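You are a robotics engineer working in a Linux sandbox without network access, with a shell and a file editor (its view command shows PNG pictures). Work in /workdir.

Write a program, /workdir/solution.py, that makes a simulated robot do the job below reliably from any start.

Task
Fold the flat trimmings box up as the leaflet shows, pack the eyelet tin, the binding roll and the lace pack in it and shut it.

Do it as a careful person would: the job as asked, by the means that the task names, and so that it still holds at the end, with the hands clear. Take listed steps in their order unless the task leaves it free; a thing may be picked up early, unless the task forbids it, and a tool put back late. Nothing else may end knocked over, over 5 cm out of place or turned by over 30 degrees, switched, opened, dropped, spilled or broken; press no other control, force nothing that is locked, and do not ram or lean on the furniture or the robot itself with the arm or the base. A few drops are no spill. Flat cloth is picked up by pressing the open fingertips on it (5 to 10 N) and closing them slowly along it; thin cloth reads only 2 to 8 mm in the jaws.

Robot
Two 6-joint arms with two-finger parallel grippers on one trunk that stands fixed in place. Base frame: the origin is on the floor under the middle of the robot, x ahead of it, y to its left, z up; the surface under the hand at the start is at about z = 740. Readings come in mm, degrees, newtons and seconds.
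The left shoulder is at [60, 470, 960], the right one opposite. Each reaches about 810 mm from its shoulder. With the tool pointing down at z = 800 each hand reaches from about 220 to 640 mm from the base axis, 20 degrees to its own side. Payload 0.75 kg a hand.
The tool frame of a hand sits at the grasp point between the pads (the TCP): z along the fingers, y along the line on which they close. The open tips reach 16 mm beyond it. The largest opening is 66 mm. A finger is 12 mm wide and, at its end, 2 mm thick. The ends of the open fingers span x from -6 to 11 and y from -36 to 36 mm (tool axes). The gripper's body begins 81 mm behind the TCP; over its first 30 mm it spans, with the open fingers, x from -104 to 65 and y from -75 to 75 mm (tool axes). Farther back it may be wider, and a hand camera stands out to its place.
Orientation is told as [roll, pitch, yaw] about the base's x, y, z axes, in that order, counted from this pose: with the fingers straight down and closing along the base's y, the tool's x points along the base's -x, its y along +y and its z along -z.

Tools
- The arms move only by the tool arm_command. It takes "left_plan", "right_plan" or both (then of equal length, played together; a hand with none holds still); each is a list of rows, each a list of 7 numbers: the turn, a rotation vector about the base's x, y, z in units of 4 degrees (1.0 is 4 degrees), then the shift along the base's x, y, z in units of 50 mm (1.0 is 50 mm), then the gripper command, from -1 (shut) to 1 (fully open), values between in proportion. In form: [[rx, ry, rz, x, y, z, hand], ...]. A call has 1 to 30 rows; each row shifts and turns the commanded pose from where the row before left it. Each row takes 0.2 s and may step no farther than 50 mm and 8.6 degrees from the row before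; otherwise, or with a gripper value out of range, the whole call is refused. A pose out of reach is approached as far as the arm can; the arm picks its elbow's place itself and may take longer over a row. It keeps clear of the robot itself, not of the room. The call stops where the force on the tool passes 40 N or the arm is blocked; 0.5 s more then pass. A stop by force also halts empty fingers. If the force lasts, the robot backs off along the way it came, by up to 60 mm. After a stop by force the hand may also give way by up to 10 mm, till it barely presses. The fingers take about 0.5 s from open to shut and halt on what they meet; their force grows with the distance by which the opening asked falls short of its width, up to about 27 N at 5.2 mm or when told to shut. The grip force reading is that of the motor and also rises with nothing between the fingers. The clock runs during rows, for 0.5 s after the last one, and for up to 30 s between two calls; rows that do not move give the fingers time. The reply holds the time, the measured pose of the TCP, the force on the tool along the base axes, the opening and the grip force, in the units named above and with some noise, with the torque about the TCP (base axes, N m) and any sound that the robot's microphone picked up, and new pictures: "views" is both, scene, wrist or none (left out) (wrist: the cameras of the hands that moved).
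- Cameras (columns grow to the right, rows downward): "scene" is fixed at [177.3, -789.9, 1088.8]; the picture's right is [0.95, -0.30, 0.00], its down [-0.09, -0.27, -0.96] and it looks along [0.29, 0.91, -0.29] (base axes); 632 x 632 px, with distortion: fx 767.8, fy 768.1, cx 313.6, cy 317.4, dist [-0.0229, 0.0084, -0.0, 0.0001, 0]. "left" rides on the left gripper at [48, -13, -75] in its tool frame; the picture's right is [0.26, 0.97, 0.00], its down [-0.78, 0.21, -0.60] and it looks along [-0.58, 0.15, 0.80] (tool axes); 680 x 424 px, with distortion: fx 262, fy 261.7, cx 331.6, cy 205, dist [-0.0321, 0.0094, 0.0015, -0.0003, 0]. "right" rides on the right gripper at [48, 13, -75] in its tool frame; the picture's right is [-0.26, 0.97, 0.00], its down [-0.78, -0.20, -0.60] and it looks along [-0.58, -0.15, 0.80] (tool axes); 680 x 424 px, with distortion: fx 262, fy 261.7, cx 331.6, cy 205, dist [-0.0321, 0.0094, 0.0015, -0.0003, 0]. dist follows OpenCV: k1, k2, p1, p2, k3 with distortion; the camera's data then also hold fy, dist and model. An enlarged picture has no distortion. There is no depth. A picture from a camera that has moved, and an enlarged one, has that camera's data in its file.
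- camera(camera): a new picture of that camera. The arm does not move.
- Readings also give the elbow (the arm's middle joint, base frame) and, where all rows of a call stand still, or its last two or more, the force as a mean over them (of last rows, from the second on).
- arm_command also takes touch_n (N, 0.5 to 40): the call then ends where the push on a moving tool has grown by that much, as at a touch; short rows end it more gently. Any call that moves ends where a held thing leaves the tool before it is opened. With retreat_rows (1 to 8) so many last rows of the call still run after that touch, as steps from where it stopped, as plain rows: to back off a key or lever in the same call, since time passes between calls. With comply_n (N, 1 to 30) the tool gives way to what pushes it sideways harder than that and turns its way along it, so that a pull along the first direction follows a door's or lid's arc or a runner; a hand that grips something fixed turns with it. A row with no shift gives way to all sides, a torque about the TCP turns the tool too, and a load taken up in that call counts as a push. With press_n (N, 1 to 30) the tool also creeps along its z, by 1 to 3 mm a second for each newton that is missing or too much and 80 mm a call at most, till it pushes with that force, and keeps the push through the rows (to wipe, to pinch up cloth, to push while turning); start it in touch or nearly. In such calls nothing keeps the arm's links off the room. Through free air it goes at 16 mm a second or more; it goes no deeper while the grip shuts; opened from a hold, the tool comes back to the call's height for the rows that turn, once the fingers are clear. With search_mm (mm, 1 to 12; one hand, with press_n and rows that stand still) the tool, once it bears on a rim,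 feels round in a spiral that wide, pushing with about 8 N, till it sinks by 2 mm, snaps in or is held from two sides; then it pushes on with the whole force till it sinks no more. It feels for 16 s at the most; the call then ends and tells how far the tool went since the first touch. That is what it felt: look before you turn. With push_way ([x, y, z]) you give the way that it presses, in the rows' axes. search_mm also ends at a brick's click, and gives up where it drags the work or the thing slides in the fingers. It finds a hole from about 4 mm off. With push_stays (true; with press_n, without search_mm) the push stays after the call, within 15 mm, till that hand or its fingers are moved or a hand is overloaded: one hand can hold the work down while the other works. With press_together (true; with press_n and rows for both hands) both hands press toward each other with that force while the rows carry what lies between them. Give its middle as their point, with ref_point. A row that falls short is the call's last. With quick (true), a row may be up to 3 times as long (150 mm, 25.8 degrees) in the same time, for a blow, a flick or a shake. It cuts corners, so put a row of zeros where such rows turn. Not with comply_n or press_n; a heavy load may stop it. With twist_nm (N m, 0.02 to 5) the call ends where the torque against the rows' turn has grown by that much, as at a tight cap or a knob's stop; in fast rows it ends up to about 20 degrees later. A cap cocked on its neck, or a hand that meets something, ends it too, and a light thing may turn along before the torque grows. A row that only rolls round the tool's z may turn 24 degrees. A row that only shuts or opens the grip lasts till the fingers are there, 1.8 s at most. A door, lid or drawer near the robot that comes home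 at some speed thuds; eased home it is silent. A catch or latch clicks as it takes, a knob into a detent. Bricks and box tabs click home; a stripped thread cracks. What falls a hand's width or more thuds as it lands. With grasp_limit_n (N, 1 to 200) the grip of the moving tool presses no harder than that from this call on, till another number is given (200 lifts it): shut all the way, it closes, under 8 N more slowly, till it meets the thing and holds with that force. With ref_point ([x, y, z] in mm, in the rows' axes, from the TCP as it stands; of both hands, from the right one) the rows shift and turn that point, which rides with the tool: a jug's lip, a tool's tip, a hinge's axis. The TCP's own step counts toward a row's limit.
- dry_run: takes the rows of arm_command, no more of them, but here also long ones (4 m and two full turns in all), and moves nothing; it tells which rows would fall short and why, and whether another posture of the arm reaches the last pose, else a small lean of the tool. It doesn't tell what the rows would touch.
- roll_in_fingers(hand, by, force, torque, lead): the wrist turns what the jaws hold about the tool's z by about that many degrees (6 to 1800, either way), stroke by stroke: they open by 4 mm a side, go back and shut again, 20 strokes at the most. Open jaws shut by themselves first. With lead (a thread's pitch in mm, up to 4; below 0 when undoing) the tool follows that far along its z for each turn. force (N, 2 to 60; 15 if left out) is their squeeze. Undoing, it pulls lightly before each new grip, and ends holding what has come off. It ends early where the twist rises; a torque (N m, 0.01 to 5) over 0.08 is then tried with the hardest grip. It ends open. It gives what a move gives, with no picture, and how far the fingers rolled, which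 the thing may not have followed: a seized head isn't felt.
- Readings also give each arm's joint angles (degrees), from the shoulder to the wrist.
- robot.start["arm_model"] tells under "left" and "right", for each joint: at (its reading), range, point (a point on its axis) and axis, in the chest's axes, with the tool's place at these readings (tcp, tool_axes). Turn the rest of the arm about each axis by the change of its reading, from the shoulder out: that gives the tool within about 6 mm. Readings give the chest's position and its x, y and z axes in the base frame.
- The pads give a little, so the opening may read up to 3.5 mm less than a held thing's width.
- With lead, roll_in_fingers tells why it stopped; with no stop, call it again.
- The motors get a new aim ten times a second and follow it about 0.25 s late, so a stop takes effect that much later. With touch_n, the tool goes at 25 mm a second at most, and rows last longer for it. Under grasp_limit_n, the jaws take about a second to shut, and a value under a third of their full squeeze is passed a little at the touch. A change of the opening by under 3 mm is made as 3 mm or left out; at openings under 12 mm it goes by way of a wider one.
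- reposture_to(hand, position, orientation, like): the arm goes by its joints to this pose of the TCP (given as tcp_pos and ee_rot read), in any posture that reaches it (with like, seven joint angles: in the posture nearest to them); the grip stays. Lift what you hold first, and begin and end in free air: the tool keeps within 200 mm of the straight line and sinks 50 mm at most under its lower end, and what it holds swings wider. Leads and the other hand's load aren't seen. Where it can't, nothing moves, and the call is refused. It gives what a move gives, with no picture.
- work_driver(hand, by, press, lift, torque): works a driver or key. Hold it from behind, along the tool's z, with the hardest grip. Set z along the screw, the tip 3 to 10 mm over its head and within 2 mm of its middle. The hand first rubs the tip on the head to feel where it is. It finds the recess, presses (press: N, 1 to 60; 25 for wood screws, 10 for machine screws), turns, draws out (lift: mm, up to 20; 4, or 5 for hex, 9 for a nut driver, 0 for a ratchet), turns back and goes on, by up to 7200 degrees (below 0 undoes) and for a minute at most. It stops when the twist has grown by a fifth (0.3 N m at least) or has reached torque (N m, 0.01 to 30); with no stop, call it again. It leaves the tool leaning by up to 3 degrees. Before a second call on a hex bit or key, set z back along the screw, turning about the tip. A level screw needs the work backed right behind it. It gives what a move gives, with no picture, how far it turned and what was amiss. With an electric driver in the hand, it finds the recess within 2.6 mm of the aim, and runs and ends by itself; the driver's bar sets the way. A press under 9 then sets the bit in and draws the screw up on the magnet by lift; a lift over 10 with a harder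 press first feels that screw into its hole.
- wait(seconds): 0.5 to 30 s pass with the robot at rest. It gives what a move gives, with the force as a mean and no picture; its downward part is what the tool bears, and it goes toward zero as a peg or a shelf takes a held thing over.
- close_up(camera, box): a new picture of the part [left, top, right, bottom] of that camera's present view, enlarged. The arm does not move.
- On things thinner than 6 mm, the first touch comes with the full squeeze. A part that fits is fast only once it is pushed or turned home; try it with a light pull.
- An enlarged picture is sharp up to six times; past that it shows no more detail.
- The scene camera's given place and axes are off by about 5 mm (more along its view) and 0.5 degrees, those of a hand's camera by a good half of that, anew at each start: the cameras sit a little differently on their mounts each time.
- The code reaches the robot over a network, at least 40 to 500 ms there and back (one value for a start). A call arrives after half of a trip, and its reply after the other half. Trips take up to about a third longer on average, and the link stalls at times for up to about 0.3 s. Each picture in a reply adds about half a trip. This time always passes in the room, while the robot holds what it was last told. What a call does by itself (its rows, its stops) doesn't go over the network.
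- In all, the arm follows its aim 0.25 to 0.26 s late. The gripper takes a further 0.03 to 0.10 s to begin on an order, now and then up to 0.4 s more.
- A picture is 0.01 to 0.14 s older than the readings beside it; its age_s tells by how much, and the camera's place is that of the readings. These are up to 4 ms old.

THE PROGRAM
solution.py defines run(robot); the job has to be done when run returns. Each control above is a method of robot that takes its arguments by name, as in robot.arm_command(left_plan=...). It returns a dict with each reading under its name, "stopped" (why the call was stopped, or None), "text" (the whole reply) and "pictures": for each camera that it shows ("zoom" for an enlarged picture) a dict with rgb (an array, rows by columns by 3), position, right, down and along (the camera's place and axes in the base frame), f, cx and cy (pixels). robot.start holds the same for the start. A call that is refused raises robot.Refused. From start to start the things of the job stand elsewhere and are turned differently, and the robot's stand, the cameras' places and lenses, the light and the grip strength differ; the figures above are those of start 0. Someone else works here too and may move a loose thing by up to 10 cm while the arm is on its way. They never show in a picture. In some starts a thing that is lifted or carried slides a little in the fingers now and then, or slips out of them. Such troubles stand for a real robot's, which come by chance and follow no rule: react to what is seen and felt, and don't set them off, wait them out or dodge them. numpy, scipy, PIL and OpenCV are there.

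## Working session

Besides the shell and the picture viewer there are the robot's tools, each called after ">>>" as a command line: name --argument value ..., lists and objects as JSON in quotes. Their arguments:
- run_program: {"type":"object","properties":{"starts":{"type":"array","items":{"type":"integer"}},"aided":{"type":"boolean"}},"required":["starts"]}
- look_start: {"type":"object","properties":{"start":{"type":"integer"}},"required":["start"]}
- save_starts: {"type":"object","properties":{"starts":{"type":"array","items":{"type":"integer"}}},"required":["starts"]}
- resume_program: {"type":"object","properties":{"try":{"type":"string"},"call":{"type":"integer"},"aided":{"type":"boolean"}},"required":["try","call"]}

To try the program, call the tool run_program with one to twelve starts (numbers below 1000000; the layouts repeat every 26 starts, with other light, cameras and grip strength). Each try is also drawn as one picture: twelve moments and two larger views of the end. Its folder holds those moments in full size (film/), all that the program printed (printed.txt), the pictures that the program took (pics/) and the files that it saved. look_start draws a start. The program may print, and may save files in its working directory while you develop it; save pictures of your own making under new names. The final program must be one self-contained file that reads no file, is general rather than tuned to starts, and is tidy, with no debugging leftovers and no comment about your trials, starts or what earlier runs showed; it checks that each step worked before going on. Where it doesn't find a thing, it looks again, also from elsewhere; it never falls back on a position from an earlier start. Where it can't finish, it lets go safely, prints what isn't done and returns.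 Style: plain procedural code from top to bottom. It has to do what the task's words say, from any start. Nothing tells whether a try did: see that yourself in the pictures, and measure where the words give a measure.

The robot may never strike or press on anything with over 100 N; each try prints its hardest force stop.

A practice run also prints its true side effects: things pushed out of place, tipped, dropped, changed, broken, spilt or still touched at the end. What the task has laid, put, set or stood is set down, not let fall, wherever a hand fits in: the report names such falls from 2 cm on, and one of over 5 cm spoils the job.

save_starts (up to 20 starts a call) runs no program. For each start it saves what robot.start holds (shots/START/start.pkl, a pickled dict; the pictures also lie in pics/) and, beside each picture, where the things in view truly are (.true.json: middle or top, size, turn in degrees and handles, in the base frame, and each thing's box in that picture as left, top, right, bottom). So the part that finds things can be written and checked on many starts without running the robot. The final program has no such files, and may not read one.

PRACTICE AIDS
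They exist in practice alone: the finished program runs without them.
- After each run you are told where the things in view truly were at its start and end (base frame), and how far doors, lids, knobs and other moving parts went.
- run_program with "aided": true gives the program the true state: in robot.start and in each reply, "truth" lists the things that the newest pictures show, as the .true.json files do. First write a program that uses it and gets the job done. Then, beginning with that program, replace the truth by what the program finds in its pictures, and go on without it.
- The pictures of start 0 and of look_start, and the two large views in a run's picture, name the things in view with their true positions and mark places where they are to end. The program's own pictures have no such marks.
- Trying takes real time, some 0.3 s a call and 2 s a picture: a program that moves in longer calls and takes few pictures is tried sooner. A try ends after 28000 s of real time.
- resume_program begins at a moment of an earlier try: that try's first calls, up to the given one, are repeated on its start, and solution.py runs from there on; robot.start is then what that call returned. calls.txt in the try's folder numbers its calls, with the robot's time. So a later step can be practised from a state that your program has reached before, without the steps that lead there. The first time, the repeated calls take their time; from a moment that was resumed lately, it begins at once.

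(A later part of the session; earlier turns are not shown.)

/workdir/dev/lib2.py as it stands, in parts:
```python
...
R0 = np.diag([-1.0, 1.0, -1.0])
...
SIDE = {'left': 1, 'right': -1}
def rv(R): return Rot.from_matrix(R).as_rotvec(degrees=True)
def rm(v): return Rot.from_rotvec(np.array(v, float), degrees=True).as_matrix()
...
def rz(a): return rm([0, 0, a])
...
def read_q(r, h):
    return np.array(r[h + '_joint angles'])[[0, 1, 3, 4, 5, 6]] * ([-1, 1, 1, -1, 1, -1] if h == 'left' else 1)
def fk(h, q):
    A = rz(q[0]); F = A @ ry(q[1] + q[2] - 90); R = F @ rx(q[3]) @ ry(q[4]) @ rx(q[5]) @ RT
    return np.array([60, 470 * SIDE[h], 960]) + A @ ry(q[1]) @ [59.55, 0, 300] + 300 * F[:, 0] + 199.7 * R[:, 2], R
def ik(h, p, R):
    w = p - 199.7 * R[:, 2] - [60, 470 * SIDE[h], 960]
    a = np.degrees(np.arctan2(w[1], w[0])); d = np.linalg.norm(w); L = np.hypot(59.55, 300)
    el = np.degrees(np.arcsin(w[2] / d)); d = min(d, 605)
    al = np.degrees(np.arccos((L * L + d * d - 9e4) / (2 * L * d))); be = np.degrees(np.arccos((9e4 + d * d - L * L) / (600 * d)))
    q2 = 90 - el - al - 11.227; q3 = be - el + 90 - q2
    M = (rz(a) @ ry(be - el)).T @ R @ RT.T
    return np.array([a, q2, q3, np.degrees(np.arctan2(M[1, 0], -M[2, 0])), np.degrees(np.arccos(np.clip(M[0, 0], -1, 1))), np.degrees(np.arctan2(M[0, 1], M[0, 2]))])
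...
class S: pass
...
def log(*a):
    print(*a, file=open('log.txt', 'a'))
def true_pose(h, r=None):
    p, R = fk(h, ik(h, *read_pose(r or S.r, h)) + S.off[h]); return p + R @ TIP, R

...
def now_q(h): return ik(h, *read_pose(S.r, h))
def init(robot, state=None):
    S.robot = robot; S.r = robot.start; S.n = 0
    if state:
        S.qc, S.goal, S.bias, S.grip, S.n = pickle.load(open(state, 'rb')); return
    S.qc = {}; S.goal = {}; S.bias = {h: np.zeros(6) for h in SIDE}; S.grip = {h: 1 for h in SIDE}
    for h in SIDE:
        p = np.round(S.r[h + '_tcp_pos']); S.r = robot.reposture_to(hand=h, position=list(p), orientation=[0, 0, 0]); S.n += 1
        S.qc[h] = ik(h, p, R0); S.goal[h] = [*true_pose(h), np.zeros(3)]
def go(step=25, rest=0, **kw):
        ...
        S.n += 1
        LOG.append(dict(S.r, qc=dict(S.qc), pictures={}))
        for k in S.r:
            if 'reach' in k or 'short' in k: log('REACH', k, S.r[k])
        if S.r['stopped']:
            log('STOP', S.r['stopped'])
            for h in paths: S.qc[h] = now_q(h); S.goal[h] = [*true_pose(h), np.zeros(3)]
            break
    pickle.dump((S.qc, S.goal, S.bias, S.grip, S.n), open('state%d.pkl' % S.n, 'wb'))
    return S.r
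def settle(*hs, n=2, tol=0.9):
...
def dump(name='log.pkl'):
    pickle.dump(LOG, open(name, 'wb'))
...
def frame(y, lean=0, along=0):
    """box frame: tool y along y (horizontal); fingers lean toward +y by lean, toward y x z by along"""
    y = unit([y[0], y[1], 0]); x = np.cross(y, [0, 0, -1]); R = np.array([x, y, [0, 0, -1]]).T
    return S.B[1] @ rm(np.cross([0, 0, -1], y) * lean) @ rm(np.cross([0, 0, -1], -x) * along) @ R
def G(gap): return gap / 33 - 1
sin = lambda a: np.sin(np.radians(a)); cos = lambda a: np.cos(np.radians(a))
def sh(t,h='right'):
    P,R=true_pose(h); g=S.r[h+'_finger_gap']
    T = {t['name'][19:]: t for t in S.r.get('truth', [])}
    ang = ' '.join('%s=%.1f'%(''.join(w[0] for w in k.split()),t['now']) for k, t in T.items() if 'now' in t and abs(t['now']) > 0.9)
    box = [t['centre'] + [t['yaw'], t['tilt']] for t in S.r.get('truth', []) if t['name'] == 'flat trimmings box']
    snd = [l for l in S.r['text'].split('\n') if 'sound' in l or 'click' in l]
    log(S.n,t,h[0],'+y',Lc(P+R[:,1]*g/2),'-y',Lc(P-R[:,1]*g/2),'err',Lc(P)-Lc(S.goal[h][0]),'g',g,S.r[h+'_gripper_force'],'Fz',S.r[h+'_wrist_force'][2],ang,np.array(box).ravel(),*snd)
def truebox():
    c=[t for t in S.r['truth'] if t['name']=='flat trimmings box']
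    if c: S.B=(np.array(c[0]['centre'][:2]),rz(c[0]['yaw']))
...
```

>>> resume_program --try "018_start15" --call 47 --aided true

```text
start 15: the program ran to its end; ended at 137 s after 20 calls; force stops 0; side effects: trim box is still touched; trim box left side is still touched; picture: runs/019_start15/film.png
truly, at the start (base frame, mm): flat trimmings box middle [474.0, -16.0, 741.0], turned -10.0 degrees; eyelet tin middle [379.0, 342.0, 748.0], turned -113.0 degrees; flat trimmings box inside top [475.0, -15.0, 743.0], turned -10.0 degrees; binding roll middle [629.0, 287.0, 748.0], turned 77.0 degrees; lace pack middle [426.0, -299.0, 748.0], turned 54.0 degrees; flat trimmings box lid flap middle [517.0, 238.0, 741.0], turned to 0.0 degrees (shut 90.0, open 0.0); flat trimmings box left lid wing middle [402.0, 177.0, 741.0], turned to 0.0 degrees (shut 90.0, open 0.0); flat trimmings box left front ear middle [348.0, -89.0, 741.0], turned to -0.0 degrees (shut 90.0, open 0.0); flat trimmings box lid middle [504.0, 158.0, 741.0], turned to 0.0 degrees (shut 90.0, open 0.0); flat trimmings box left side middle [363.0, 2.0, 741.0], turned to 0.0 degrees (shut 90.0, open 0.0); flat trimmings box front wall middle [459.0, -106.0, 741.0], turned to -0.0 degrees (shut 90.0, open 0.0); flat trimmings box wall top middle [455.0, -130.0, 741.0], turned to -0.0 degrees (shut 90.0, open 0.0); flat trimmings box inner wall middle [451.0, -154.0, 741.0], turned to 0.0 degrees (shut 90.0, open 0.0); flat trimmings box left back ear middle [378.0, 91.0, 741.0], turned to 0.0 degrees (shut 90.0, open 0.0); flat trimmings box back wall middle [489.0, 73.0, 741.0], turned to -0.0 degrees (shut 90.0, open 0.0); flat trimmings box right lid wing middle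 [606.0, 143.0, 741.0], turned to 0.0 degrees (shut 90.0, open 0.0)
truly, at the end (base frame, mm): flat trimmings box middle [470.0, -13.0, 741.0], turned -7.0 degrees; eyelet tin middle [379.0, 342.0, 748.0], turned -113.0 degrees; binding roll middle [629.0, 287.0, 748.0], turned 77.0 degrees; lace pack middle [426.0, -299.0, 748.0], turned 54.0 degrees; flat trimmings box left side middle [359.0, -1.0, 750.0], turned to 24.0 degrees (shut 90.0, open 0.0); flat trimmings box back wall middle [480.0, 77.0, 742.0], turned to 0.8 degrees (shut 90.0, open 0.0); flat trimmings box left front ear middle [349.0, -93.0, 750.0], turned to 0.0 degrees (shut 90.0, open 0.0); flat trimmings box left back ear middle [370.0, 89.0, 750.0], turned to 1.3 degrees (shut 90.0, open 0.0); flat trimmings box lid middle [490.0, 162.0, 742.0], turned to -0.2 degrees (shut 90.0, open 0.0); flat trimmings box left lid wing middle [388.0, 176.0, 742.0], turned to 0.0 degrees (shut 90.0, open 0.0); flat trimmings box right back ear middle [592.0, 63.0, 742.0], turned to 1.3 degrees (shut 90.0, open 0.0); flat trimmings box front wall middle [460.0, -104.0, 742.0], turned to 0.0 degrees (shut 90.0, open 0.0); flat trimmings box right side middle [583.0, -26.0, 742.0], turned to 0.2 degrees (shut 90.0, open 0.0); flat trimmings box wall top middle [457.0, -128.0, 742.0], turned to -0.0 degrees (shut 90.0, open 0.0); flat trimmings box right lid wing middle [593.0, 153.0, 743.0], turned to -0.0 degrees (shut 90.0, open 0.0); flat trimmings box inner wall middle [454.0, -153.0, 742.0], turned to -0.0 degrees (shut 90.0, open 0.0)
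truly, parts that move: flat trimmings box lid flap turns from 90 (shut) to 0 (open) degrees: 0 at the start, 0 to 0 on the way, 0 at the end; flat trimmings box left lid wing turns from 90 (shut) to 0 (open) degrees: 0 at the start, 0 to 0 on the way, 0 at the end; flat trimmings box left front ear turns from 90 (shut) to 0 (open) degrees: -0 at the start, -0 to -0 on the way, 0 at the end; flat trimmings box lid turns from 90 (shut) to 0 (open) degrees: 0 at the start, -0.2 to 0 on the way, -0.2 at the end; flat trimmings box left side turns from 90 (shut) to 0 (open) degrees: 0 at the start, 0 to 56 on the way, 24 at the end; flat trimmings box front wall turns from 90 (shut) to 0 (open) degrees: -0 at the start, -0 to 0.1 on the way, 0 at the end; flat trimmings box wall top turns from 90 (shut) to 0 (open) degrees: -0 at the start, -0 to -0 on the way, -0 at the end; flat trimmings box inner wall turns from 90 (shut) to 0 (open) degrees: 0 at the start, 0 to 0 on the way, -0 at the end
```

```bash
cd /workdir; cat $(ls -d runs/* | tail -1)/log.txt
```

```text
51 press r +y [-138.1  -30.2    5.5] -y [-73.9 -31.    2.3] err [ 3.9 -0.6 -1.3] g 64.3 0.0 Fz 19.9 ls=27.1 lbe=1.3 rbe=1.4 [469. -11. 741.  -7.   0.]
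52 (-4, 53) r +y [-132.1  -30.5    5.2] -y [-78.8 -30.6   2.5] err [-1.  -0.6 -0.9] g 53.4 0.1 Fz 12.8 ls=27.1 lbe=1.3 rbe=1.4 [469. -11. 741.  -7.   0.]
53 (-8, 50) r +y [-131.4  -29.5    8.2] -y [-81.1 -27.3   2.3] err [-3.5  1.6 -1.1] g 50.7 0.6 Fz 21.2 ls=27.1 lbe=1.3 rbe=1.4 [469. -11. 741.  -7.   0.]
54 (-12, 46) r +y [-131.6  -26.7   11.2] -y [-86.4 -24.    2.8] err [-8.5  4.6 -0.7] g 46.1 0.0 Fz 20.9 ls=27.1 lbe=1.3 rbe=1.4 [469. -11. 741.  -7.   0.]
55 (-14, 40) r +y [-131.1  -24.    12. ] -y [-91.7 -21.2   3.2] err [-14.    7.4  -0.1] g 40.5 1.1 Fz 22.0 ls=28.2 lbe=1.3 rbe=1.4 [469. -11. 741.  -7.   0.]
56 (-14, 34) r +y [-130.2  -24.2   12.5] -y [-93.3 -21.8   4. ] err [-17.3   7.    1.2] g 38.0 7.2 Fz 17.9 ls=29.2 lbe=1.3 rbe=1.4 [469. -11. 741.  -7.   0.]
57 (-14, 28) r +y [-129.4  -23.9   13.3] -y [-95.8 -22.1   5.3] err [-21.   7.   3.] g 34.6 13.8 Fz 21.2 ls=30.8 lbe=1.3 rbe=1.4 [469. -11. 741.  -7.   0.]
58 (-14, 22) r +y [-129.3  -23.8   13.3] -y [-95.9 -22.    5.4] err [-24.    7.1   3.8] g 34.4 20.4 Fz 22.4 ls=30.8 lbe=1.3 rbe=1.4 [469. -11. 741.  -7.   0.]
59 waited r +y [-128.5  -23.1   13.9] -y [-96.  -21.5   6.1] err [-23.6   7.7   4.4] g 33.4 19.7 Fz 23.7 ls=31.6 lbe=1.3 rbe=1.4 [470. -11. 741.  -7.   0.]
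60 (-14, 28) r +y [-128.6  -23.    13.8] -y [-96.1 -21.6   6. ] err [-20.8   7.7   3.6] g 33.4 10.0 Fz 20.2 ls=31.4 lbe=1.3 rbe=1.4 [470. -11. 741.  -7.   0.]
61 (-14, 34) r +y [-130.   -21.4   12.3] -y [-92.9 -19.8   3.9] err [-17.    9.4   1. ] g 38.1 8.2 Fz 14.8 ls=26.3 lbe=1.3 rbe=1.4 [470. -11. 741.  -7.   0.]
62 (-14, 42) r +y [-131.3  -21.1   11.8] -y [-90.3 -19.2   2.7] err [-12.4   9.9  -0.7] g 42.1 0.1 Fz 10.9 ls=24.0 lbe=1.3 rbe=1.4 [470. -11. 741.  -7.   0.]
63 (-14, 52) r +y [-140.1  -21.1   14.2] -y [-89.8 -20.3   2.8] err [-11.7   9.3  -0.7] g 51.6 0.0 Fz 9.6 ls=24.0 lbe=1.3 rbe=1.4 [470. -12. 741.  -7.   0.]
64 (-14, 62) r +y [-149.6  -22.4   15.8] -y [-90.  -21.6   2.5] err [-11.7   8.   -1.2] g 61.0 0.0 Fz 9.7 ls=24.0 lbe=1.3 rbe=1.4 [470. -12. 741.  -7.   0.]
65 waited r +y [-148.7  -25.2   15.6] -y [-89.5 -24.5   2.5] err [-11.    5.1  -1.3] g 60.6 0.1 Fz 11.1 ls=24.0 lbe=1.3 rbe=1.3 [470. -13. 741.  -7.   0.]
```

```bash
cd /workdir; R=runs/019_start15; ls $R/pics/*scene.png | tail -14 | tr '\n' ' '; python3 - <<'E'
from PIL import Image
import glob
fs=sorted(glob.glob('/workdir/runs/019_start15/pics/*scene.png'))[-15:]
W=Image.new('RGB',(1500,750))
for i,f in enumerate([fs[3],fs[7]]):
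    W.paste(Image.open(f).crop((170,130,430,390)).resize((750,750),Image.LANCZOS),(750*i,0))
W.save('/workdir/tmp/a.png')
E
```

```text
runs/019_start15/pics/072_scene.png runs/019_start15/pics/073_scene.png runs/019_start15/pics/074_scene.png runs/019_start15/pics/075_scene.png runs/019_start15/pics/076_scene.png runs/019_start15/pics/077_scene.png runs/019_start15/pics/078_scene.png runs/019_start15/pics/081_scene.png runs/019_start15/pics/082_scene.png runs/019_start15/pics/083_scene.png runs/019_start15/pics/084_scene.png runs/019_start15/pics/085_scene.png runs/019_start15/pics/086_scene.png runs/019_start15/pics/089_scene.png 
```

View /workdir/tmp/a.png

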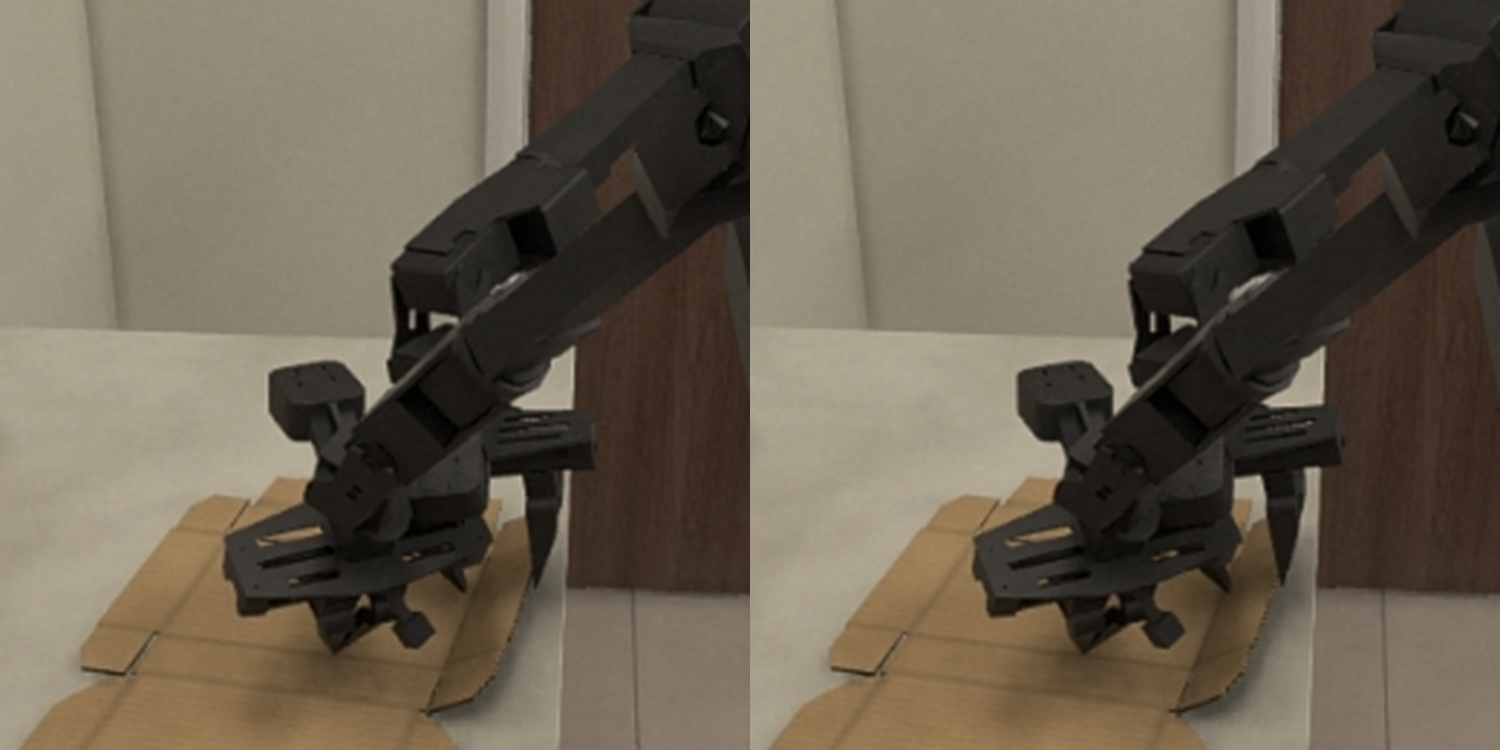

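```bash
cd /workdir/dev; cat > e12.py <<'E'
def run(robot):
    init(robot,'/workdir/runs/018_start15/state47.pkl')
    S.B=(np.array([469,-11.]),rz(-7))
    def P(uin,z,lean,gap,F=None,cmd=None):
        R=frame([-1,0],-lean,0); return W(uin,-30,z)+R[:,1]*gap/2,R,G(gap) if cmd is None else cmd,F
    go(right=[(W(-125,-45,60),None)])
    go(left=[(W(-32,64,40),None,None,[0,0,0]),(W(-60,300,150),None)],views='scene'); truebox(); sh('free')
    go(right=[P(-78,60,0,64)]); go(right=[P(-78,12,-2,64)])
    go(right=[P(-78,2.9,-4,64),(None,None,None,[0,0,-18])],step=4,views='scene'); sh('press')
    for lean,gap in ((-4,53),(-8,50),(-12,46),(-14,40),(-14,34),(-14,28),(-14,22)):
        go(right=[P(-78,2.9,lean,gap)],rest=1,views='scene'); sh((lean,gap))
    robot.wait(seconds=10); go(right=[()],views='scene'); sh('waited')
    for lean,gap in ((-14,28),(-14,34),(-14,42),(-14,52),(-14,62)):
        go(right=[P(-78,2.9,lean,gap)],rest=1,views='scene'); sh((lean,gap))
    robot.wait(seconds=20); go(right=[()],views='both'); sh('waited')
    dump()
E
cat lib2.py e12.py > ../solution.py
```

```text
(no output)
```

>>> resume_program --try "018_start15" --call 47 --aided true

```text
start 15: the program ran to its end; ended at 142 s after 21 calls; force stops 0; side effects: trim box is still touched; trim box left side is still touched; picture: runs/020_start15/film.png
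truly, at the start (base frame, mm): flat trimmings box middle [474.0, -16.0, 741.0], turned -10.0 degrees; eyelet tin middle [379.0, 342.0, 748.0], turned -113.0 degrees; flat trimmings box inside top [475.0, -15.0, 743.0], turned -10.0 degrees; binding roll middle [629.0, 287.0, 748.0], turned 77.0 degrees; lace pack middle [426.0, -299.0, 748.0], turned 54.0 degrees; flat trimmings box lid flap middle [517.0, 238.0, 741.0], turned to 0.0 degrees (shut 90.0, open 0.0); flat trimmings box left lid wing middle [402.0, 177.0, 741.0], turned to 0.0 degrees (shut 90.0, open 0.0); flat trimmings box left front ear middle [348.0, -89.0, 741.0], turned to -0.0 degrees (shut 90.0, open 0.0); flat trimmings box lid middle [504.0, 158.0, 741.0], turned to 0.0 degrees (shut 90.0, open 0.0); flat trimmings box left side middle [363.0, 2.0, 741.0], turned to 0.0 degrees (shut 90.0, open 0.0); flat trimmings box front wall middle [459.0, -106.0, 741.0], turned to -0.0 degrees (shut 90.0, open 0.0); flat trimmings box wall top middle [455.0, -130.0, 741.0], turned to -0.0 degrees (shut 90.0, open 0.0); flat trimmings box inner wall middle [451.0, -154.0, 741.0], turned to 0.0 degrees (shut 90.0, open 0.0); flat trimmings box left back ear middle [378.0, 91.0, 741.0], turned to 0.0 degrees (shut 90.0, open 0.0); flat trimmings box back wall middle [489.0, 73.0, 741.0], turned to -0.0 degrees (shut 90.0, open 0.0); flat trimmings box right lid wing middle [606.0, 143.0, 741.0], turned to 0.0 degrees (shut 90.0, open 0.0)
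truly, at the end (base frame, mm): flat trimmings box middle [475.0, -7.0, 742.0], turned -8.0 degrees; eyelet tin middle [379.0, 342.0, 748.0], turned -113.0 degrees; flat trimmings box inside top [475.0, -5.0, 743.0], turned -8.0 degrees; binding roll middle [629.0, 287.0, 748.0], turned 77.0 degrees; lace pack middle [426.0, -299.0, 748.0], turned 54.0 degrees; flat trimmings box left side middle [365.0, 8.0, 751.0], turned to 25.4 degrees (shut 90.0, open 0.0); flat trimmings box left front ear middle [353.0, -84.0, 751.0], turned to 0.0 degrees (shut 90.0, open 0.0); flat trimmings box left back ear middle [378.0, 97.0, 751.0], turned to 1.1 degrees (shut 90.0, open 0.0); flat trimmings box front wall middle [463.0, -97.0, 742.0], turned to 0.4 degrees (shut 90.0, open 0.0); flat trimmings box wall top middle [460.0, -122.0, 742.0], turned to -0.0 degrees (shut 90.0, open 0.0); flat trimmings box inner wall middle [456.0, -146.0, 742.0], turned to -0.0 degrees (shut 90.0, open 0.0); flat trimmings box back wall middle [488.0, 83.0, 742.0], turned to 0.1 degrees (shut 90.0, open 0.0); flat trimmings box lid flap middle [510.0, 248.0, 742.0], turned to -0.0 degrees (shut 90.0, open 0.0); flat trimmings box left lid wing middle [397.0, 184.0, 742.0], turned to 0.1 degrees (shut 90.0, open 0.0); flat trimmings box lid middle [499.0, 168.0, 742.0], turned to -0.1 degrees (shut 90.0, open 0.0); flat trimmings box right side middle [587.0, -22.0, 742.0], turned to 0.2 degrees (shut 90.0, open 0.0)
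truly, parts that move: flat trimmings box lid flap turns from 90 (shut) to 0 (open) degrees: 0 at the start, 0 to 0 on the way, -0 at the end; flat trimmings box left lid wing turns from 90 (shut) to 0 (open) degrees: 0 at the start, 0 to 0.1 on the way, 0.1 at the end; flat trimmings box left front ear turns from 90 (shut) to 0 (open) degrees: -0 at the start, -0 to -0 on the way, 0 at the end; flat trimmings box lid turns from 90 (shut) to 0 (open) degrees: 0 at the start, -0.2 to 0 on the way, -0.1 at the end; flat trimmings box left side turns from 90 (shut) to 0 (open) degrees: 0 at the start, 0 to 41.1 on the way, 25.4 at the end; flat trimmings box front wall turns from 90 (shut) to 0 (open) degrees: -0 at the start, -0 to 0.5 on the way, 0.4 at the end; flat trimmings box wall top turns from 90 (shut) to 0 (open) degrees: -0 at the start, -0 to -0 on the way, -0 at the end; flat trimmings box inner wall turns from 90 (shut) to 0 (open) degrees: 0 at the start, 0 to 0 on the way, -0 at the end
```

```bash
cd /workdir; cat $(ls -d runs/* | tail -1)/log.txt
```

```text
49 free r +y [-141.8  -47.4   42.9] -y [-89.  -48.2  79.9] err [1.1 0.2 1.4] g 64.5 0.1 Fz -6.3 ls=26.9 lbe=1.3 [461.  -7. 741.  -7.   0.]
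52 press r +y [-137.7  -35.5    5.5] -y [-73.9 -37.6   2.1] err [ 4.1 -6.5 -1.3] g 63.9 0.0 Fz 21.5 ls=26.9 lbe=1.3 [461.  -7. 741.  -7.   0.]
53 (-4, 53) r +y [-130.6  -36.1    5. ] -y [-75.4 -37.9   2.3] err [ 1.5 -7.  -1.1] g 55.3 5.3 Fz 14.1 ls=27.2 lbe=1.2 [460.  -7. 741.  -7.   0.]
54 (-8, 50) r +y [-129.1  -35.7    8.9] -y [-75.4 -37.4   2.3] err [ 0.5 -6.5 -0.8] g 54.2 9.1 Fz 25.8 ls=33.3 lbe=1.2 [460.  -7. 741.  -7.   0.]
55 (-12, 46) r +y [-125.8  -35.2   11.5] -y [-78.2 -36.7   2.4] err [-1.5 -6.  -0.7] g 48.5 5.1 Fz 27.9 ls=38.6 lbe=1.2 [462.  -7. 741.  -7.   0.]
56 (-14, 40) r +y [-122.3  -32.3   12.5] -y [-79.3 -34.1   2.7] err [-3.4 -3.2 -0.1] g 44.1 7.6 Fz 28.4 ls=40.8 lbe=1.2 [465.  -7. 741.  -8.   0.]
57 (-14, 34) r +y [-120.4  -32.    11.6] -y [-82.2 -33.4   2.8] err [-6.8 -2.7  0.2] g 39.2 9.8 Fz 19.7 ls=41.1 lbe=1.2 [467.  -7. 741.  -8.   0.]
58 (-14, 28) r +y [-118.3  -31.8   11. ] -y [-84.  -33.    3.1] err [-9.6 -2.4  0.7] g 35.2 19.8 Fz 21.4 ls=40.6 lbe=1.2 [469.  -6. 742.  -8.   0.]
59 (-14, 22) r +y [-116.9  -30.1   11. ] -y [-82.7 -31.4   3.1] err [-11.1  -0.7   1.5] g 35.2 19.7 Fz 25.1 ls=40.6 lbe=1.2 [471.  -5. 742.  -8.   0.]
60 waited r +y [-115.7  -29.4   10.9] -y [-81.6 -30.7   3. ] err [-10.   -0.    1.4] g 35.1 19.4 Fz 21.5 ls=40.7 lbe=1.2 [472.  -5. 742.  -8.   0.]
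61 (-14, 28) r +y [-115.6  -29.4   10.9] -y [-81.5 -30.6   3. ] err [-7.   0.   0.6] g 35.1 19.9 Fz 21.6 ls=40.7 lbe=1.2 [472.  -5. 742.  -8.   0.]
62 (-14, 34) r +y [-115.8  -29.4   10.8] -y [-81.4 -30.7   3. ] err [-4.1 -0.  -0.1] g 35.3 4.2 Fz 18.1 ls=40.6 lbe=1.2 [473.  -5. 742.  -8.   0.]
63 (-14, 42) r +y [-120.4  -29.2   11.5] -y [-80.2 -30.5   2.5] err [-1.9  0.1 -1. ] g 41.2 0.2 Fz 16.2 ls=25.5 lbe=1.1 [473.  -5. 742.  -8.   0.]
64 (-14, 52) r +y [-128.6  -29.4   13.4] -y [-78.7 -30.6   2.3] err [-0.4 -0.  -1.3] g 51.1 0.1 Fz 15.0 ls=25.5 lbe=1.1 [475.  -5. 742.  -8.   0.]
65 (-14, 62) r +y [-138.1  -30.6   15.4] -y [-78.  -31.9   2.5] err [ 0.  -1.3 -1.5] g 61.5 0.1 Fz 13.3 ls=25.5 lbe=1.1 [476.  -6. 742.  -8.   0.]
66 waited r +y [-137.8  -32.    15.3] -y [-77.9 -33.3   2.4] err [ 0.2 -2.6 -1.6] g 61.3 0.2 Fz 15.4 ls=25.4 lbe=1.1 [475.  -7. 742.  -8.   0.]
```

```bash
cd /workdir/dev; python3 - <<'E'
s=open('lib2.py').read()
s=s.replace("    P,R=true_pose(h); g=S.r[h+'_finger_gap']\n","    B0=S.B; truebox(); P,R=true_pose(h); g=S.r[h+'_finger_gap']\n").replace("np.array(box).ravel(),*snd)","np.array(box).ravel(),*snd); S.B=B0")
s=s.replace("for t in S.r['truth'] if t['name']=='flat trimmings box']","for t in S.r.get('truth',[]) if t['name']=='flat trimmings box']")
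s=s.replace("    pickle.dump((S.qc, S.goal, S.bias, S.grip, S.n), open('state%d.pkl' % S.n, 'wb'))\n","    save()\n")
s+='''def save(): pickle.dump((S.qc, S.goal, S.bias, S.grip, S.n), open('state%d.pkl' % S.n, 'wb'))
def wait(s): S.r=S.robot.wait(seconds=s); S.n+=1; save()
'''
open('lib2.py','w').write(s)
E
tail -3 ../runs/020_start15/calls.txt
cat > e13.py <<'E'
def run(robot):
    init(robot,'/workdir/runs/020_start15/state66.pkl'); S.n=68
    S.B=(np.array([475,-7.]),rz(-8))
    def out(u,z,lean,gap,F=None):
        R=frame([-1,0],-lean,0); return W(u,-10,z)-R[:,1]*gap/2,R,G(gap),F
    go(right=[(None,None,None,[0,0,0])]); go(right=[(W(-110,-30,70),None)],views='scene'); truebox()
    go(right=[out(-150,40,45,30)]); go(right=[out(-140,7,45,30)],step=8); go(right=[out(-114,5,45,30)],step=6,views='scene'); sh('in')
    def fork(a,g,F=None,r=20):
        return W(-91.5-r*cos(a),-10,1.45+r*sin(a)),frame([-1,0],-(90-a-7),0),g,F
    go(right=[fork(38,G(15))],views='scene'); sh('half')
    go(right=[fork(38,-1)],rest=2,views='scene'); sh('shut')
    for top in (60,90,110,130):
        go(right=[fork(a,-1,[0,0,-5]) for a in range(top-20,top+1,10)],views='scene'); sh(top)
        if top==110: wait(20); go(right=[()],views='scene'); sh('waited')
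        back=int(0.65*(top-15))
        go(right=[fork(a,-1,[0,0,-3]) for a in list(range(top,max(back,38),-10))+[max(back,38)]],views='scene'); sh('back')
        go(right=[(None,None,G(30),[0,0,0])],rest=2,views='scene'); sh('open'); truebox()
        go(right=[fork(max(back,38),-1)],rest=2)
    dump()
E
cat lib2.py e13.py > ../solution.py
```

```text
66 119.5 s arm_command
67 140.4 s wait
68 141.3 s arm_command
```

>>> resume_program --try "020_start15" --call 68 --aided true

```text
start 15: the program ran to its end; ended at 209 s after 25 calls; force stops 0; side effects: trim box left side is still touched; picture: runs/021_start15/film.png
truly, at the start (base frame, mm): flat trimmings box middle [474.0, -16.0, 741.0], turned -10.0 degrees; eyelet tin middle [379.0, 342.0, 748.0], turned -113.0 degrees; flat trimmings box inside top [475.0, -15.0, 743.0], turned -10.0 degrees; binding roll middle [629.0, 287.0, 748.0], turned 77.0 degrees; lace pack middle [426.0, -299.0, 748.0], turned 54.0 degrees; flat trimmings box lid flap middle [517.0, 238.0, 741.0], turned to 0.0 degrees (shut 90.0, open 0.0); flat trimmings box left lid wing middle [402.0, 177.0, 741.0], turned to 0.0 degrees (shut 90.0, open 0.0); flat trimmings box left front ear middle [348.0, -89.0, 741.0], turned to -0.0 degrees (shut 90.0, open 0.0); flat trimmings box lid middle [504.0, 158.0, 741.0], turned to 0.0 degrees (shut 90.0, open 0.0); flat trimmings box left side middle [363.0, 2.0, 741.0], turned to 0.0 degrees (shut 90.0, open 0.0); flat trimmings box front wall middle [459.0, -106.0, 741.0], turned to -0.0 degrees (shut 90.0, open 0.0); flat trimmings box wall top middle [455.0, -130.0, 741.0], turned to -0.0 degrees (shut 90.0, open 0.0); flat trimmings box inner wall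 middle [451.0, -154.0, 741.0], turned to 0.0 degrees (shut 90.0, open 0.0); flat trimmings box left back ear middle [378.0, 91.0, 741.0], turned to 0.0 degrees (shut 90.0, open 0.0); flat trimmings box back wall middle [489.0, 73.0, 741.0], turned to -0.0 degrees (shut 90.0, open 0.0); flat trimmings box right lid wing middle [606.0, 143.0, 741.0], turned to 0.0 degrees (shut 90.0, open 0.0)
truly, at the end (base frame, mm): flat trimmings box middle [562.0, 24.0, 744.0], turned -8.0 degrees; eyelet tin middle [379.0, 342.0, 748.0], turned -113.0 degrees; flat trimmings box inside top [562.0, 26.0, 745.0], turned -8.0 degrees; binding roll middle [644.0, 318.0, 748.0], turned 80.0 degrees; lace pack middle [426.0, -299.0, 748.0], turned 54.0 degrees; flat trimmings box left side middle [461.0, 38.0, 764.0], turned to 59.9 degrees (shut 90.0, open 0.0); flat trimmings box left front ear middle [448.0, -54.0, 764.0], turned to 0.0 degrees (shut 90.0, open 0.0); flat trimmings box left back ear middle [473.0, 127.0, 764.0], turned to 1.0 degrees (shut 90.0, open 0.0); flat trimmings box front wall middle [550.0, -66.0, 744.0], turned to 1.0 degrees (shut 90.0, open 0.0); flat trimmings box back wall middle [574.0, 114.0, 744.0], turned to -0.2 degrees (shut 90.0, open 0.0); flat trimmings box wall top middle [546.0, -90.0, 744.0], turned to 0.1 degrees (shut 90.0, open 0.0); flat trimmings box inner wall middle [543.0, -115.0, 745.0], turned to 0.0 degrees (shut 90.0, open 0.0); flat trimmings box left lid wing middle [484.0, 215.0, 745.0], turned to 0.1 degrees (shut 90.0, open 0.0); flat trimmings box lid middle [586.0, 199.0, 744.0], turned to 0.0 degrees (shut 90.0, open 0.0); flat trimmings box right side middle [674.0, 9.0, 742.0], turned to 0.4 degrees (shut 90.0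, open 0.0); flat trimmings box lid flap middle [596.0, 279.0, 743.0], turned to -0.0 degrees (shut 90.0, open 0.0)
truly, parts that move: flat trimmings box lid flap turns from 90 (shut) to 0 (open) degrees: 0 at the start, 0 to 0 on the way, -0 at the end; flat trimmings box left lid wing turns from 90 (shut) to 0 (open) degrees: 0 at the start, 0 to 0.1 on the way, 0.1 at the end; flat trimmings box left front ear turns from 90 (shut) to 0 (open) degrees: -0 at the start, -0 to -0 on the way, 0 at the end; flat trimmings box lid turns from 90 (shut) to 0 (open) degrees: 0 at the start, -0.4 to 0.2 on the way, 0 at the end; flat trimmings box left side turns from 90 (shut) to 0 (open) degrees: 0 at the start, 0 to 115.2 on the way, 59.9 at the end; flat trimmings box front wall turns from 90 (shut) to 0 (open) degrees: -0 at the start, -0 to 1.1 on the way, 1 at the end; flat trimmings box wall top turns from 90 (shut) to 0 (open) degrees: -0 at the start, -0 to 0.1 on the way, 0.1 at the end; flat trimmings box inner wall turns from 90 (shut) to 0 (open) degrees: 0 at the start, 0 to 0 on the way, 0 at the end
```

```bash
cd /workdir; cat $(ls -d runs/* | tail -1)/log.txt
```

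```text
73 in r +y [-120.1   -7.     7.5] -y [-98.6  -7.3  28.7] err [0.2 1.8 2.5] g 30.2 0.6 Fz 4.0 ls=25.4 lbe=1.1 [482.  -8. 742.  -7.   0.]
74 half r +y [-123.    -6.5   10.5] -y [-112.3   -6.8   21.2] err [1.8 0.9 2. ] g 15.2 0.4 Fz 2.6 ls=25.5 lbe=1.1 [488.  -8. 742.  -6.   0.]
75 shut r +y [-117.3   -7.5   17.1] -y [-115.2   -7.5   19.3] err [3.2 1.1 4.4] g 3.0 20.6 Fz 5.4 ls=37.5 lbe=1.1 [488.  -9. 741.  -7.   0.]
76 60 r +y [-112.8   -6.4   23.7] -y [-109.2   -6.4   25.3] err [2.8 1.3 5.7] g 4.0 20.6 Fz 2.3 ls=53.0 lbe=1.0 [488. -10. 741.  -7.   0.]
77 back r +y [-118.5   -7.    15.8] -y [-115.8   -7.1   18.4] err [1.4 0.4 3.3] g 3.7 19.7 Fz 7.7 ls=34.6 lbe=1.0 [487. -10. 741.  -7.   0.]
78 open r +y [-128.    -5.7    4.9] -y [-107.1   -6.    25.8] err [1.  1.7 1.6] g 29.6 0.1 Fz 3.3 ls=27.1 lbe=1.0 [487. -10. 741.  -7.   0.]
80 90 r +y [-102.1   -2.8   31. ] -y [-96.9  -3.   30.5] err [0.1 6.3 9.3] g 5.2 19.6 Fz 16.7 ls=77.5 lbe=1.0 [495. -10. 741.  -6.   0.]
81 back r +y [-113.2   -5.9   22.3] -y [-111.1   -5.9   23.8] err [0.8 4.1 6.7] g 2.6 19.5 Fz 10.6 ls=49.3 lbe=1.0 [495. -11. 741.  -7.   0.]
82 open r +y [-124.4  -10.7    4.9] -y [-100.1  -10.6   21.9] err [ 0.7 -0.6 -2.9] g 29.6 0.1 Fz 1.0 ls=38.2 lbe=1.0 [495. -11. 741.  -7.   0.]
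REACH right hand out of reach, approached as far as the arm can row 8 (row 8: joint 2 at its end (1 is at the shoulder); short by 4.0 mm and 4.0 degrees)
84 110 r +y [-90.5  -8.8  24.6] -y [-88.3  -8.8  24.3] err [-1.8  2.1  4.2] g 2.2 20.1 Fz 10.5 ls=94.6 lbe=1.0 [498. -12. 741.  -8.   0.]
86 waited r +y [-89.2  -7.9  24.5] -y [-87.1  -7.9  24.2] err [-1.4  1.9  4.1] g 2.2 20.6 Fz 11.6 ls=95.7 lbe=1.0 [497. -13. 741.  -8.   0.]
87 back r +y [-108.3   -9.2   20. ] -y [-106.8   -9.3   21.3] err [12.9 18.1  1.7] g 2.0 20.1 Fz -4.5 ls=48.5 lbe=1.0 [516.   6. 743.  -6.   1.]
88 open r +y [-117.4   -8.8   11.5] -y [-94.7  -8.8  31.1] err [14.5 17.5  2.4] g 30.0 0.0 Fz -4.9 ls=48.3 lbe=1.0 [516.   5. 742.  -6.   0.]
90 130 r +y [-81.1  -8.7  24.7] -y [-79.3  -8.8  23.7] err [-43.5 -54.3   7.4] g 2.1 19.8 Fz 12.8 ls=115.2 lbe=1.0 rfe=1.1 [465. -48. 741. -10.   0.]
91 back r +y [-104.8   -7.7   22.4] -y [-103.    -7.7   23.4] err [17.2 19.1  2.3] g 2.1 20.4 Fz -1.5 ls=60.9 lbe=1.0 fw=1.1 [542.  17. 741.  -7.   0.]
92 open r +y [-118.7   -9.1   14.4] -y [-92.1  -8.7  28.7] err [15.8 17.9  0.9] g 30.1 0.1 Fz -6.5 ls=60.7 lbe=1.0 fw=1.1 [542.  17. 742.  -7.   0.]
REACH right hand out of reach, approached as far as the arm can row 2 (row 2: joint 2 at its end (1 is at the shoulder); short by 9.0 mm and 1.0 degrees)
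```

```bash
cd /workdir/dev; cat > e14.py <<'E'
def run(robot):
    init(robot); rng=np.random.default_rng(int(abs(robot.start['left_tcp_pos'][0])*10)); D=[]
    def ok(q): return -60<q[1]<62 and abs(q[3])<100 and 15<q[4]<115 and abs(q[5])<165
    def move(T,rest=0):
        n=1
        for h in T:
            (pa,Ra),(pb,Rb)=fk(h,S.qc[h]),fk(h,T[h]); n=max(n,int(np.linalg.norm(pb-pa)/35)+1,int(np.linalg.norm(rv(Rb@Ra.T))/6)+1,int(abs(T[h]-S.qc[h]).max()/6)+1)
        rows={}
        for h in T:
            P=[fk(h,S.qc[h]+(T[h]-S.qc[h])*k/n) for k in range(n+1)]
            rows[h]=[[float(x) for x in list(rv(b[1]@a[1].T)/4)+list((b[0]-a[0])/50)+[1]] for a,b in zip(P,P[1:])]+[[0]*6+[1]]*rest
        prev={h:(S.qc[h].copy(),now_q(h)) for h in T}
        for i in range(0,n+rest,30):
            S.r=robot.arm_command(**{h+'_plan':v[i:i+30] for h,v in rows.items()})
            bad=[k for k in S.r if 'reach' in k or 'short' in k or 'clear' in k]
            if bad or S.r['stopped']: log(bad,S.r['text']); return False
        for h in T:
            S.qc[h]=T[h]; D.append(dict(h=h,qc=T[h],q=now_q(h),qc0=prev[h][0],q0=prev[h][1],F=S.r[h+'_wrist_force'],T=S.r[h+'_torque'],n=n,rest=rest,qr=read_q(S.r,h)))
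        pickle.dump(D,open('id.pkl','wb')); return True
    for i in range(22):
        T={}
        for h in SIDE:
            while 1:
                r=rng.uniform(330,640); a=-SIDE[h]*rng.uniform(10,55); p=np.array([60+r*cos(a),470*SIDE[h]+r*sin(a),rng.uniform(830,880)])
                q=ik(h,p,rz(a)@rm([rng.uniform(-35,35),-rng.uniform(-15,40),0])@rz(rng.uniform(-100,100))@R0)
                if ok(q) and p[1]*SIDE[h]>130 and p[0]<470 and p[1]*SIDE[h]<330 and np.linalg.norm(fk(h,q)[0]-p)<.1: break
            T[h]=q
        if not move(T): return
        for k in range(5):
            if not move({h:T[h]+rng.choice([-1,1],6)*rng.uniform(0.2,1.6,6)*[.7,1,1,1,1,1] for h in T},rest=2*(k==3)): return
E
cat lib2.py e14.py > ../solution.py
```

```text
(no output)
```

>>> run_program --starts '[15,2]' --aided true

```text
start 15: the program crashed; ended at 124 s after 72 calls; force stops 0; side effects: none; picture: runs/022_start15/film.png
truly, at the start (base frame, mm): flat trimmings box middle [474.0, -16.0, 741.0], turned -10.0 degrees; eyelet tin middle [379.0, 342.0, 748.0], turned -113.0 degrees; flat trimmings box inside top [475.0, -15.0, 743.0], turned -10.0 degrees; binding roll middle [629.0, 287.0, 748.0], turned 77.0 degrees; lace pack middle [426.0, -299.0, 748.0], turned 54.0 degrees; flat trimmings box lid flap middle [517.0, 238.0, 741.0], turned to 0.0 degrees (shut 90.0, open 0.0); flat trimmings box left lid wing middle [402.0, 177.0, 741.0], turned to 0.0 degrees (shut 90.0, open 0.0); flat trimmings box left front ear middle [348.0, -89.0, 741.0], turned to -0.0 degrees (shut 90.0, open 0.0); flat trimmings box lid middle [504.0, 158.0, 741.0], turned to 0.0 degrees (shut 90.0, open 0.0); flat trimmings box left side middle [363.0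, 2.0, 741.0], turned to 0.0 degrees (shut 90.0, open 0.0); flat trimmings box front wall middle [459.0, -106.0, 741.0], turned to -0.0 degrees (shut 90.0, open 0.0); flat trimmings box wall top middle [455.0, -130.0, 741.0], turned to -0.0 degrees (shut 90.0, open 0.0); flat trimmings box inner wall middle [451.0, -154.0, 741.0], turned to 0.0 degrees (shut 90.0, open 0.0); flat trimmings box left back ear middle [378.0, 91.0, 741.0], turned to 0.0 degrees (shut 90.0, open 0.0); flat trimmings box back wall middle [489.0, 73.0, 741.0], turned to -0.0 degrees (shut 90.0, open 0.0); flat trimmings box right lid wing middle [606.0, 143.0, 741.0], turned to 0.0 degrees (shut 90.0, open 0.0)
truly, at the end (base frame, mm): flat trimmings box middle [474.0, -16.0, 741.0], turned -10.0 degrees; eyelet tin middle [379.0, 342.0, 748.0], turned -113.0 degrees; flat trimmings box inside top [475.0, -15.0, 743.0], turned -10.0 degrees; binding roll middle [629.0, 287.0, 748.0], turned 77.0 degrees; lace pack middle [426.0, -299.0, 748.0], turned 54.0 degrees; flat trimmings box left lid wing middle [402.0, 177.0, 741.0], turned to 0.0 degrees (shut 90.0, open 0.0); flat trimmings box left front ear middle [348.0, -89.0, 741.0], turned to -0.0 degrees (shut 90.0, open 0.0); flat trimmings box lid flap middle [517.0, 238.0, 741.0], turned to 0.0 degrees (shut 90.0, open 0.0); flat trimmings box inner wall middle [451.0, -154.0, 741.0], turned to 0.0 degrees (shut 90.0, open 0.0); flat trimmings box wall top middle [455.0, -130.0, 741.0], turned to -0.0 degrees (shut 90.0, open 0.0); flat trimmings box lid middle [504.0, 158.0, 741.0], turned to 0.0 degrees (shut 90.0, open 0.0); flat trimmings box front wall middle [459.0, -106.0, 741.0], turned to -0.0 degrees (shut 90.0, open 0.0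); flat trimmings box left back ear middle [378.0, 91.0, 741.0], turned to 0.0 degrees (shut 90.0, open 0.0); flat trimmings box left side middle [363.0, 2.0, 741.0], turned to 0.0 degrees (shut 90.0, open 0.0); flat trimmings box back wall middle [489.0, 73.0, 741.0], turned to -0.0 degrees (shut 90.0, open 0.0); flat trimmings box right lid wing middle [606.0, 143.0, 741.0], turned to 0.0 degrees (shut 90.0, open 0.0)
truly, parts that move: flat trimmings box lid flap turns from 90 (shut) to 0 (open) degrees: 0 at the start, 0 to 0 on the way, 0 at the end; flat trimmings box left lid wing turns from 90 (shut) to 0 (open) degrees: 0 at the start, 0 to 0 on the way, 0 at the end; flat trimmings box left front ear turns from 90 (shut) to 0 (open) degrees: -0 at the start, -0 to -0 on the way, -0 at the end; flat trimmings box lid turns from 90 (shut) to 0 (open) degrees: 0 at the start, 0 to 0 on the way, 0 at the end; flat trimmings box left side turns from 90 (shut) to 0 (open) degrees: 0 at the start, 0 to 0 on the way, 0 at the end; flat trimmings box front wall turns from 90 (shut) to 0 (open) degrees: -0 at the start, -0 to -0 on the way, -0 at the end; flat trimmings box wall top turns from 90 (shut) to 0 (open) degrees: -0 at the start, -0 to -0 on the way, -0 at the end; flat trimmings box inner wall turns from 90 (shut) to 0 (open) degrees: 0 at the start, 0 to 0 on the way, 0 at the end
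Traceback (most recent call last):
  File "solution.py", line 159, in run
    if not move(T): return
           ~~~~^^^
  File "solution.py", line 145, in move
    S.r=robot.arm_command(**{h+'_plan':v[i:i+30] for h,v in rows.items()})
        ~~~~~~~~~~~~~~~~~^^^^^^^^^^^^^^^^^^^^^^^^^^^^^^^^^^^^^^^^^^^^^^^^^
Refused: row 1 steps farther than a row can; nothing moved

start 2: the program ran to its end; ended at 238 s after 138 calls; force stops 0; side effects: none; picture: runs/022_start2/film.png
truly, at the start (base frame, mm): flat trimmings box middle [368.0, 9.0, 741.0], turned 159.0 degrees; eyelet tin middle [617.0, 252.0, 748.0], turned -89.0 degrees; flat trimmings box inside top [368.0, 7.0, 743.0], turned 159.0 degrees; binding roll middle [412.0, 291.0, 748.0], turned 39.0 degrees; lace pack middle [406.0, -317.0, 748.0], turned -149.0 degrees; flat trimmings box back wall middle [336.0, -76.0, 741.0], turned to -0.0 degrees (shut 90.0, open 0.0); flat trimmings box lid middle [305.0, -156.0, 741.0], turned to -0.0 degrees (shut 90.0, open 0.0); flat trimmings box left back ear middle [441.0, -116.0, 741.0], turned to 0.0 degrees (shut 90.0, open 0.0); flat trimmings box right back ear middle [230.0, -35.0, 741.0], turned to 0.0 degrees (shut 90.0, open 0.0); flat trimmings box left lid wing middle [400.0, -196.0, 741.0], turned to 0.0 degrees (shut 90.0, open 0.0); flat trimmings box right lid wing middle [208.0, -121.0, 741.0], turned to 0.0 degrees (shut 90.0, open 0.0); flat trimmings box lid flap middle [275.0, -231.0, 741.0], turned to 0.0 degrees (shut 90.0, open 0.0); flat trimmings box left side middle [474.0, -32.0, 741.0], turned to 0.0 degrees (shut 90.0, open 0.0); flat trimmings box right side middle [263.0, 49.0, 741.0], turned to 0.0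 degrees (shut 90.0, open 0.0); flat trimmings box front wall middle [401.0, 93.0, 741.0], turned to -0.0 degrees (shut 90.0, open 0.0); flat trimmings box right front ear middle [296.0, 136.0, 741.0], turned to -0.0 degrees (shut 90.0, open 0.0)
truly, at the end (base frame, mm): flat trimmings box middle [368.0, 9.0, 741.0], turned 159.0 degrees; eyelet tin middle [617.0, 252.0, 748.0], turned -89.0 degrees; flat trimmings box inside top [368.0, 7.0, 743.0], turned 159.0 degrees; binding roll middle [412.0, 291.0, 748.0], turned 39.0 degrees; lace pack middle [406.0, -317.0, 748.0], turned -149.0 degrees; flat trimmings box left lid wing middle [400.0, -196.0, 741.0], turned to 0.0 degrees (shut 90.0, open 0.0); flat trimmings box lid middle [305.0, -156.0, 741.0], turned to -0.0 degrees (shut 90.0, open 0.0); flat trimmings box lid flap middle [275.0, -231.0, 741.0], turned to 0.0 degrees (shut 90.0, open 0.0); flat trimmings box inner wall middle [419.0, 139.0, 741.0], turned to 0.0 degrees (shut 90.0, open 0.0); flat trimmings box left back ear middle [441.0, -116.0, 741.0], turned to 0.0 degrees (shut 90.0, open 0.0); flat trimmings box back wall middle [336.0, -76.0, 741.0], turned to -0.0 degrees (shut 90.0, open 0.0); flat trimmings box wall top middle [410.0, 116.0, 741.0], turned to -0.0 degrees (shut 90.0, open 0.0); flat trimmings box front wall middle [401.0, 93.0, 741.0], turned to -0.0 degrees (shut 90.0, open 0.0); flat trimmings box right lid wing middle [208.0, -121.0, 741.0], turned to 0.0 degrees (shut 90.0, open 0.0); flat trimmings box right front ear middle [296.0, 136.0, 741.0], turned to -0.0 degrees (shut 90.0, open 0.0); flat trimmings box left side middle [474.0, -32.0, 741.0], turned to 0.0 degrees (shut 90.0, open 0.0)
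truly, parts that move: flat trimmings box back wall turns from 90 (shut) to 0 (open) degrees: -0 at the start, -0 to -0 on the way, -0 at the end; flat trimmings box lid turns from 90 (shut) to 0 (open) degrees: -0 at the start, -0 to -0 on the way, -0 at the end; flat trimmings box left back ear turns from 90 (shut) to 0 (open) degrees: 0 at the start, 0 to 0 on the way, 0 at the end; flat trimmings box right back ear turns from 90 (shut) to 0 (open) degrees: 0 at the start, 0 to 0 on the way, 0 at the end; flat trimmings box left lid wing turns from 90 (shut) to 0 (open) degrees: 0 at the start, 0 to 0 on the way, 0 at the end; flat trimmings box right lid wing turns from 90 (shut) to 0 (open) degrees: 0 at the start, 0 to 0 on the way, 0 at the end; flat trimmings box lid flap turns from 90 (shut) to 0 (open) degrees: 0 at the start, 0 to 0 on the way, 0 at the end; flat trimmings box left side turns from 90 (shut) to 0 (open) degrees: 0 at the start, 0 to 0 on the way, 0 at the end
```

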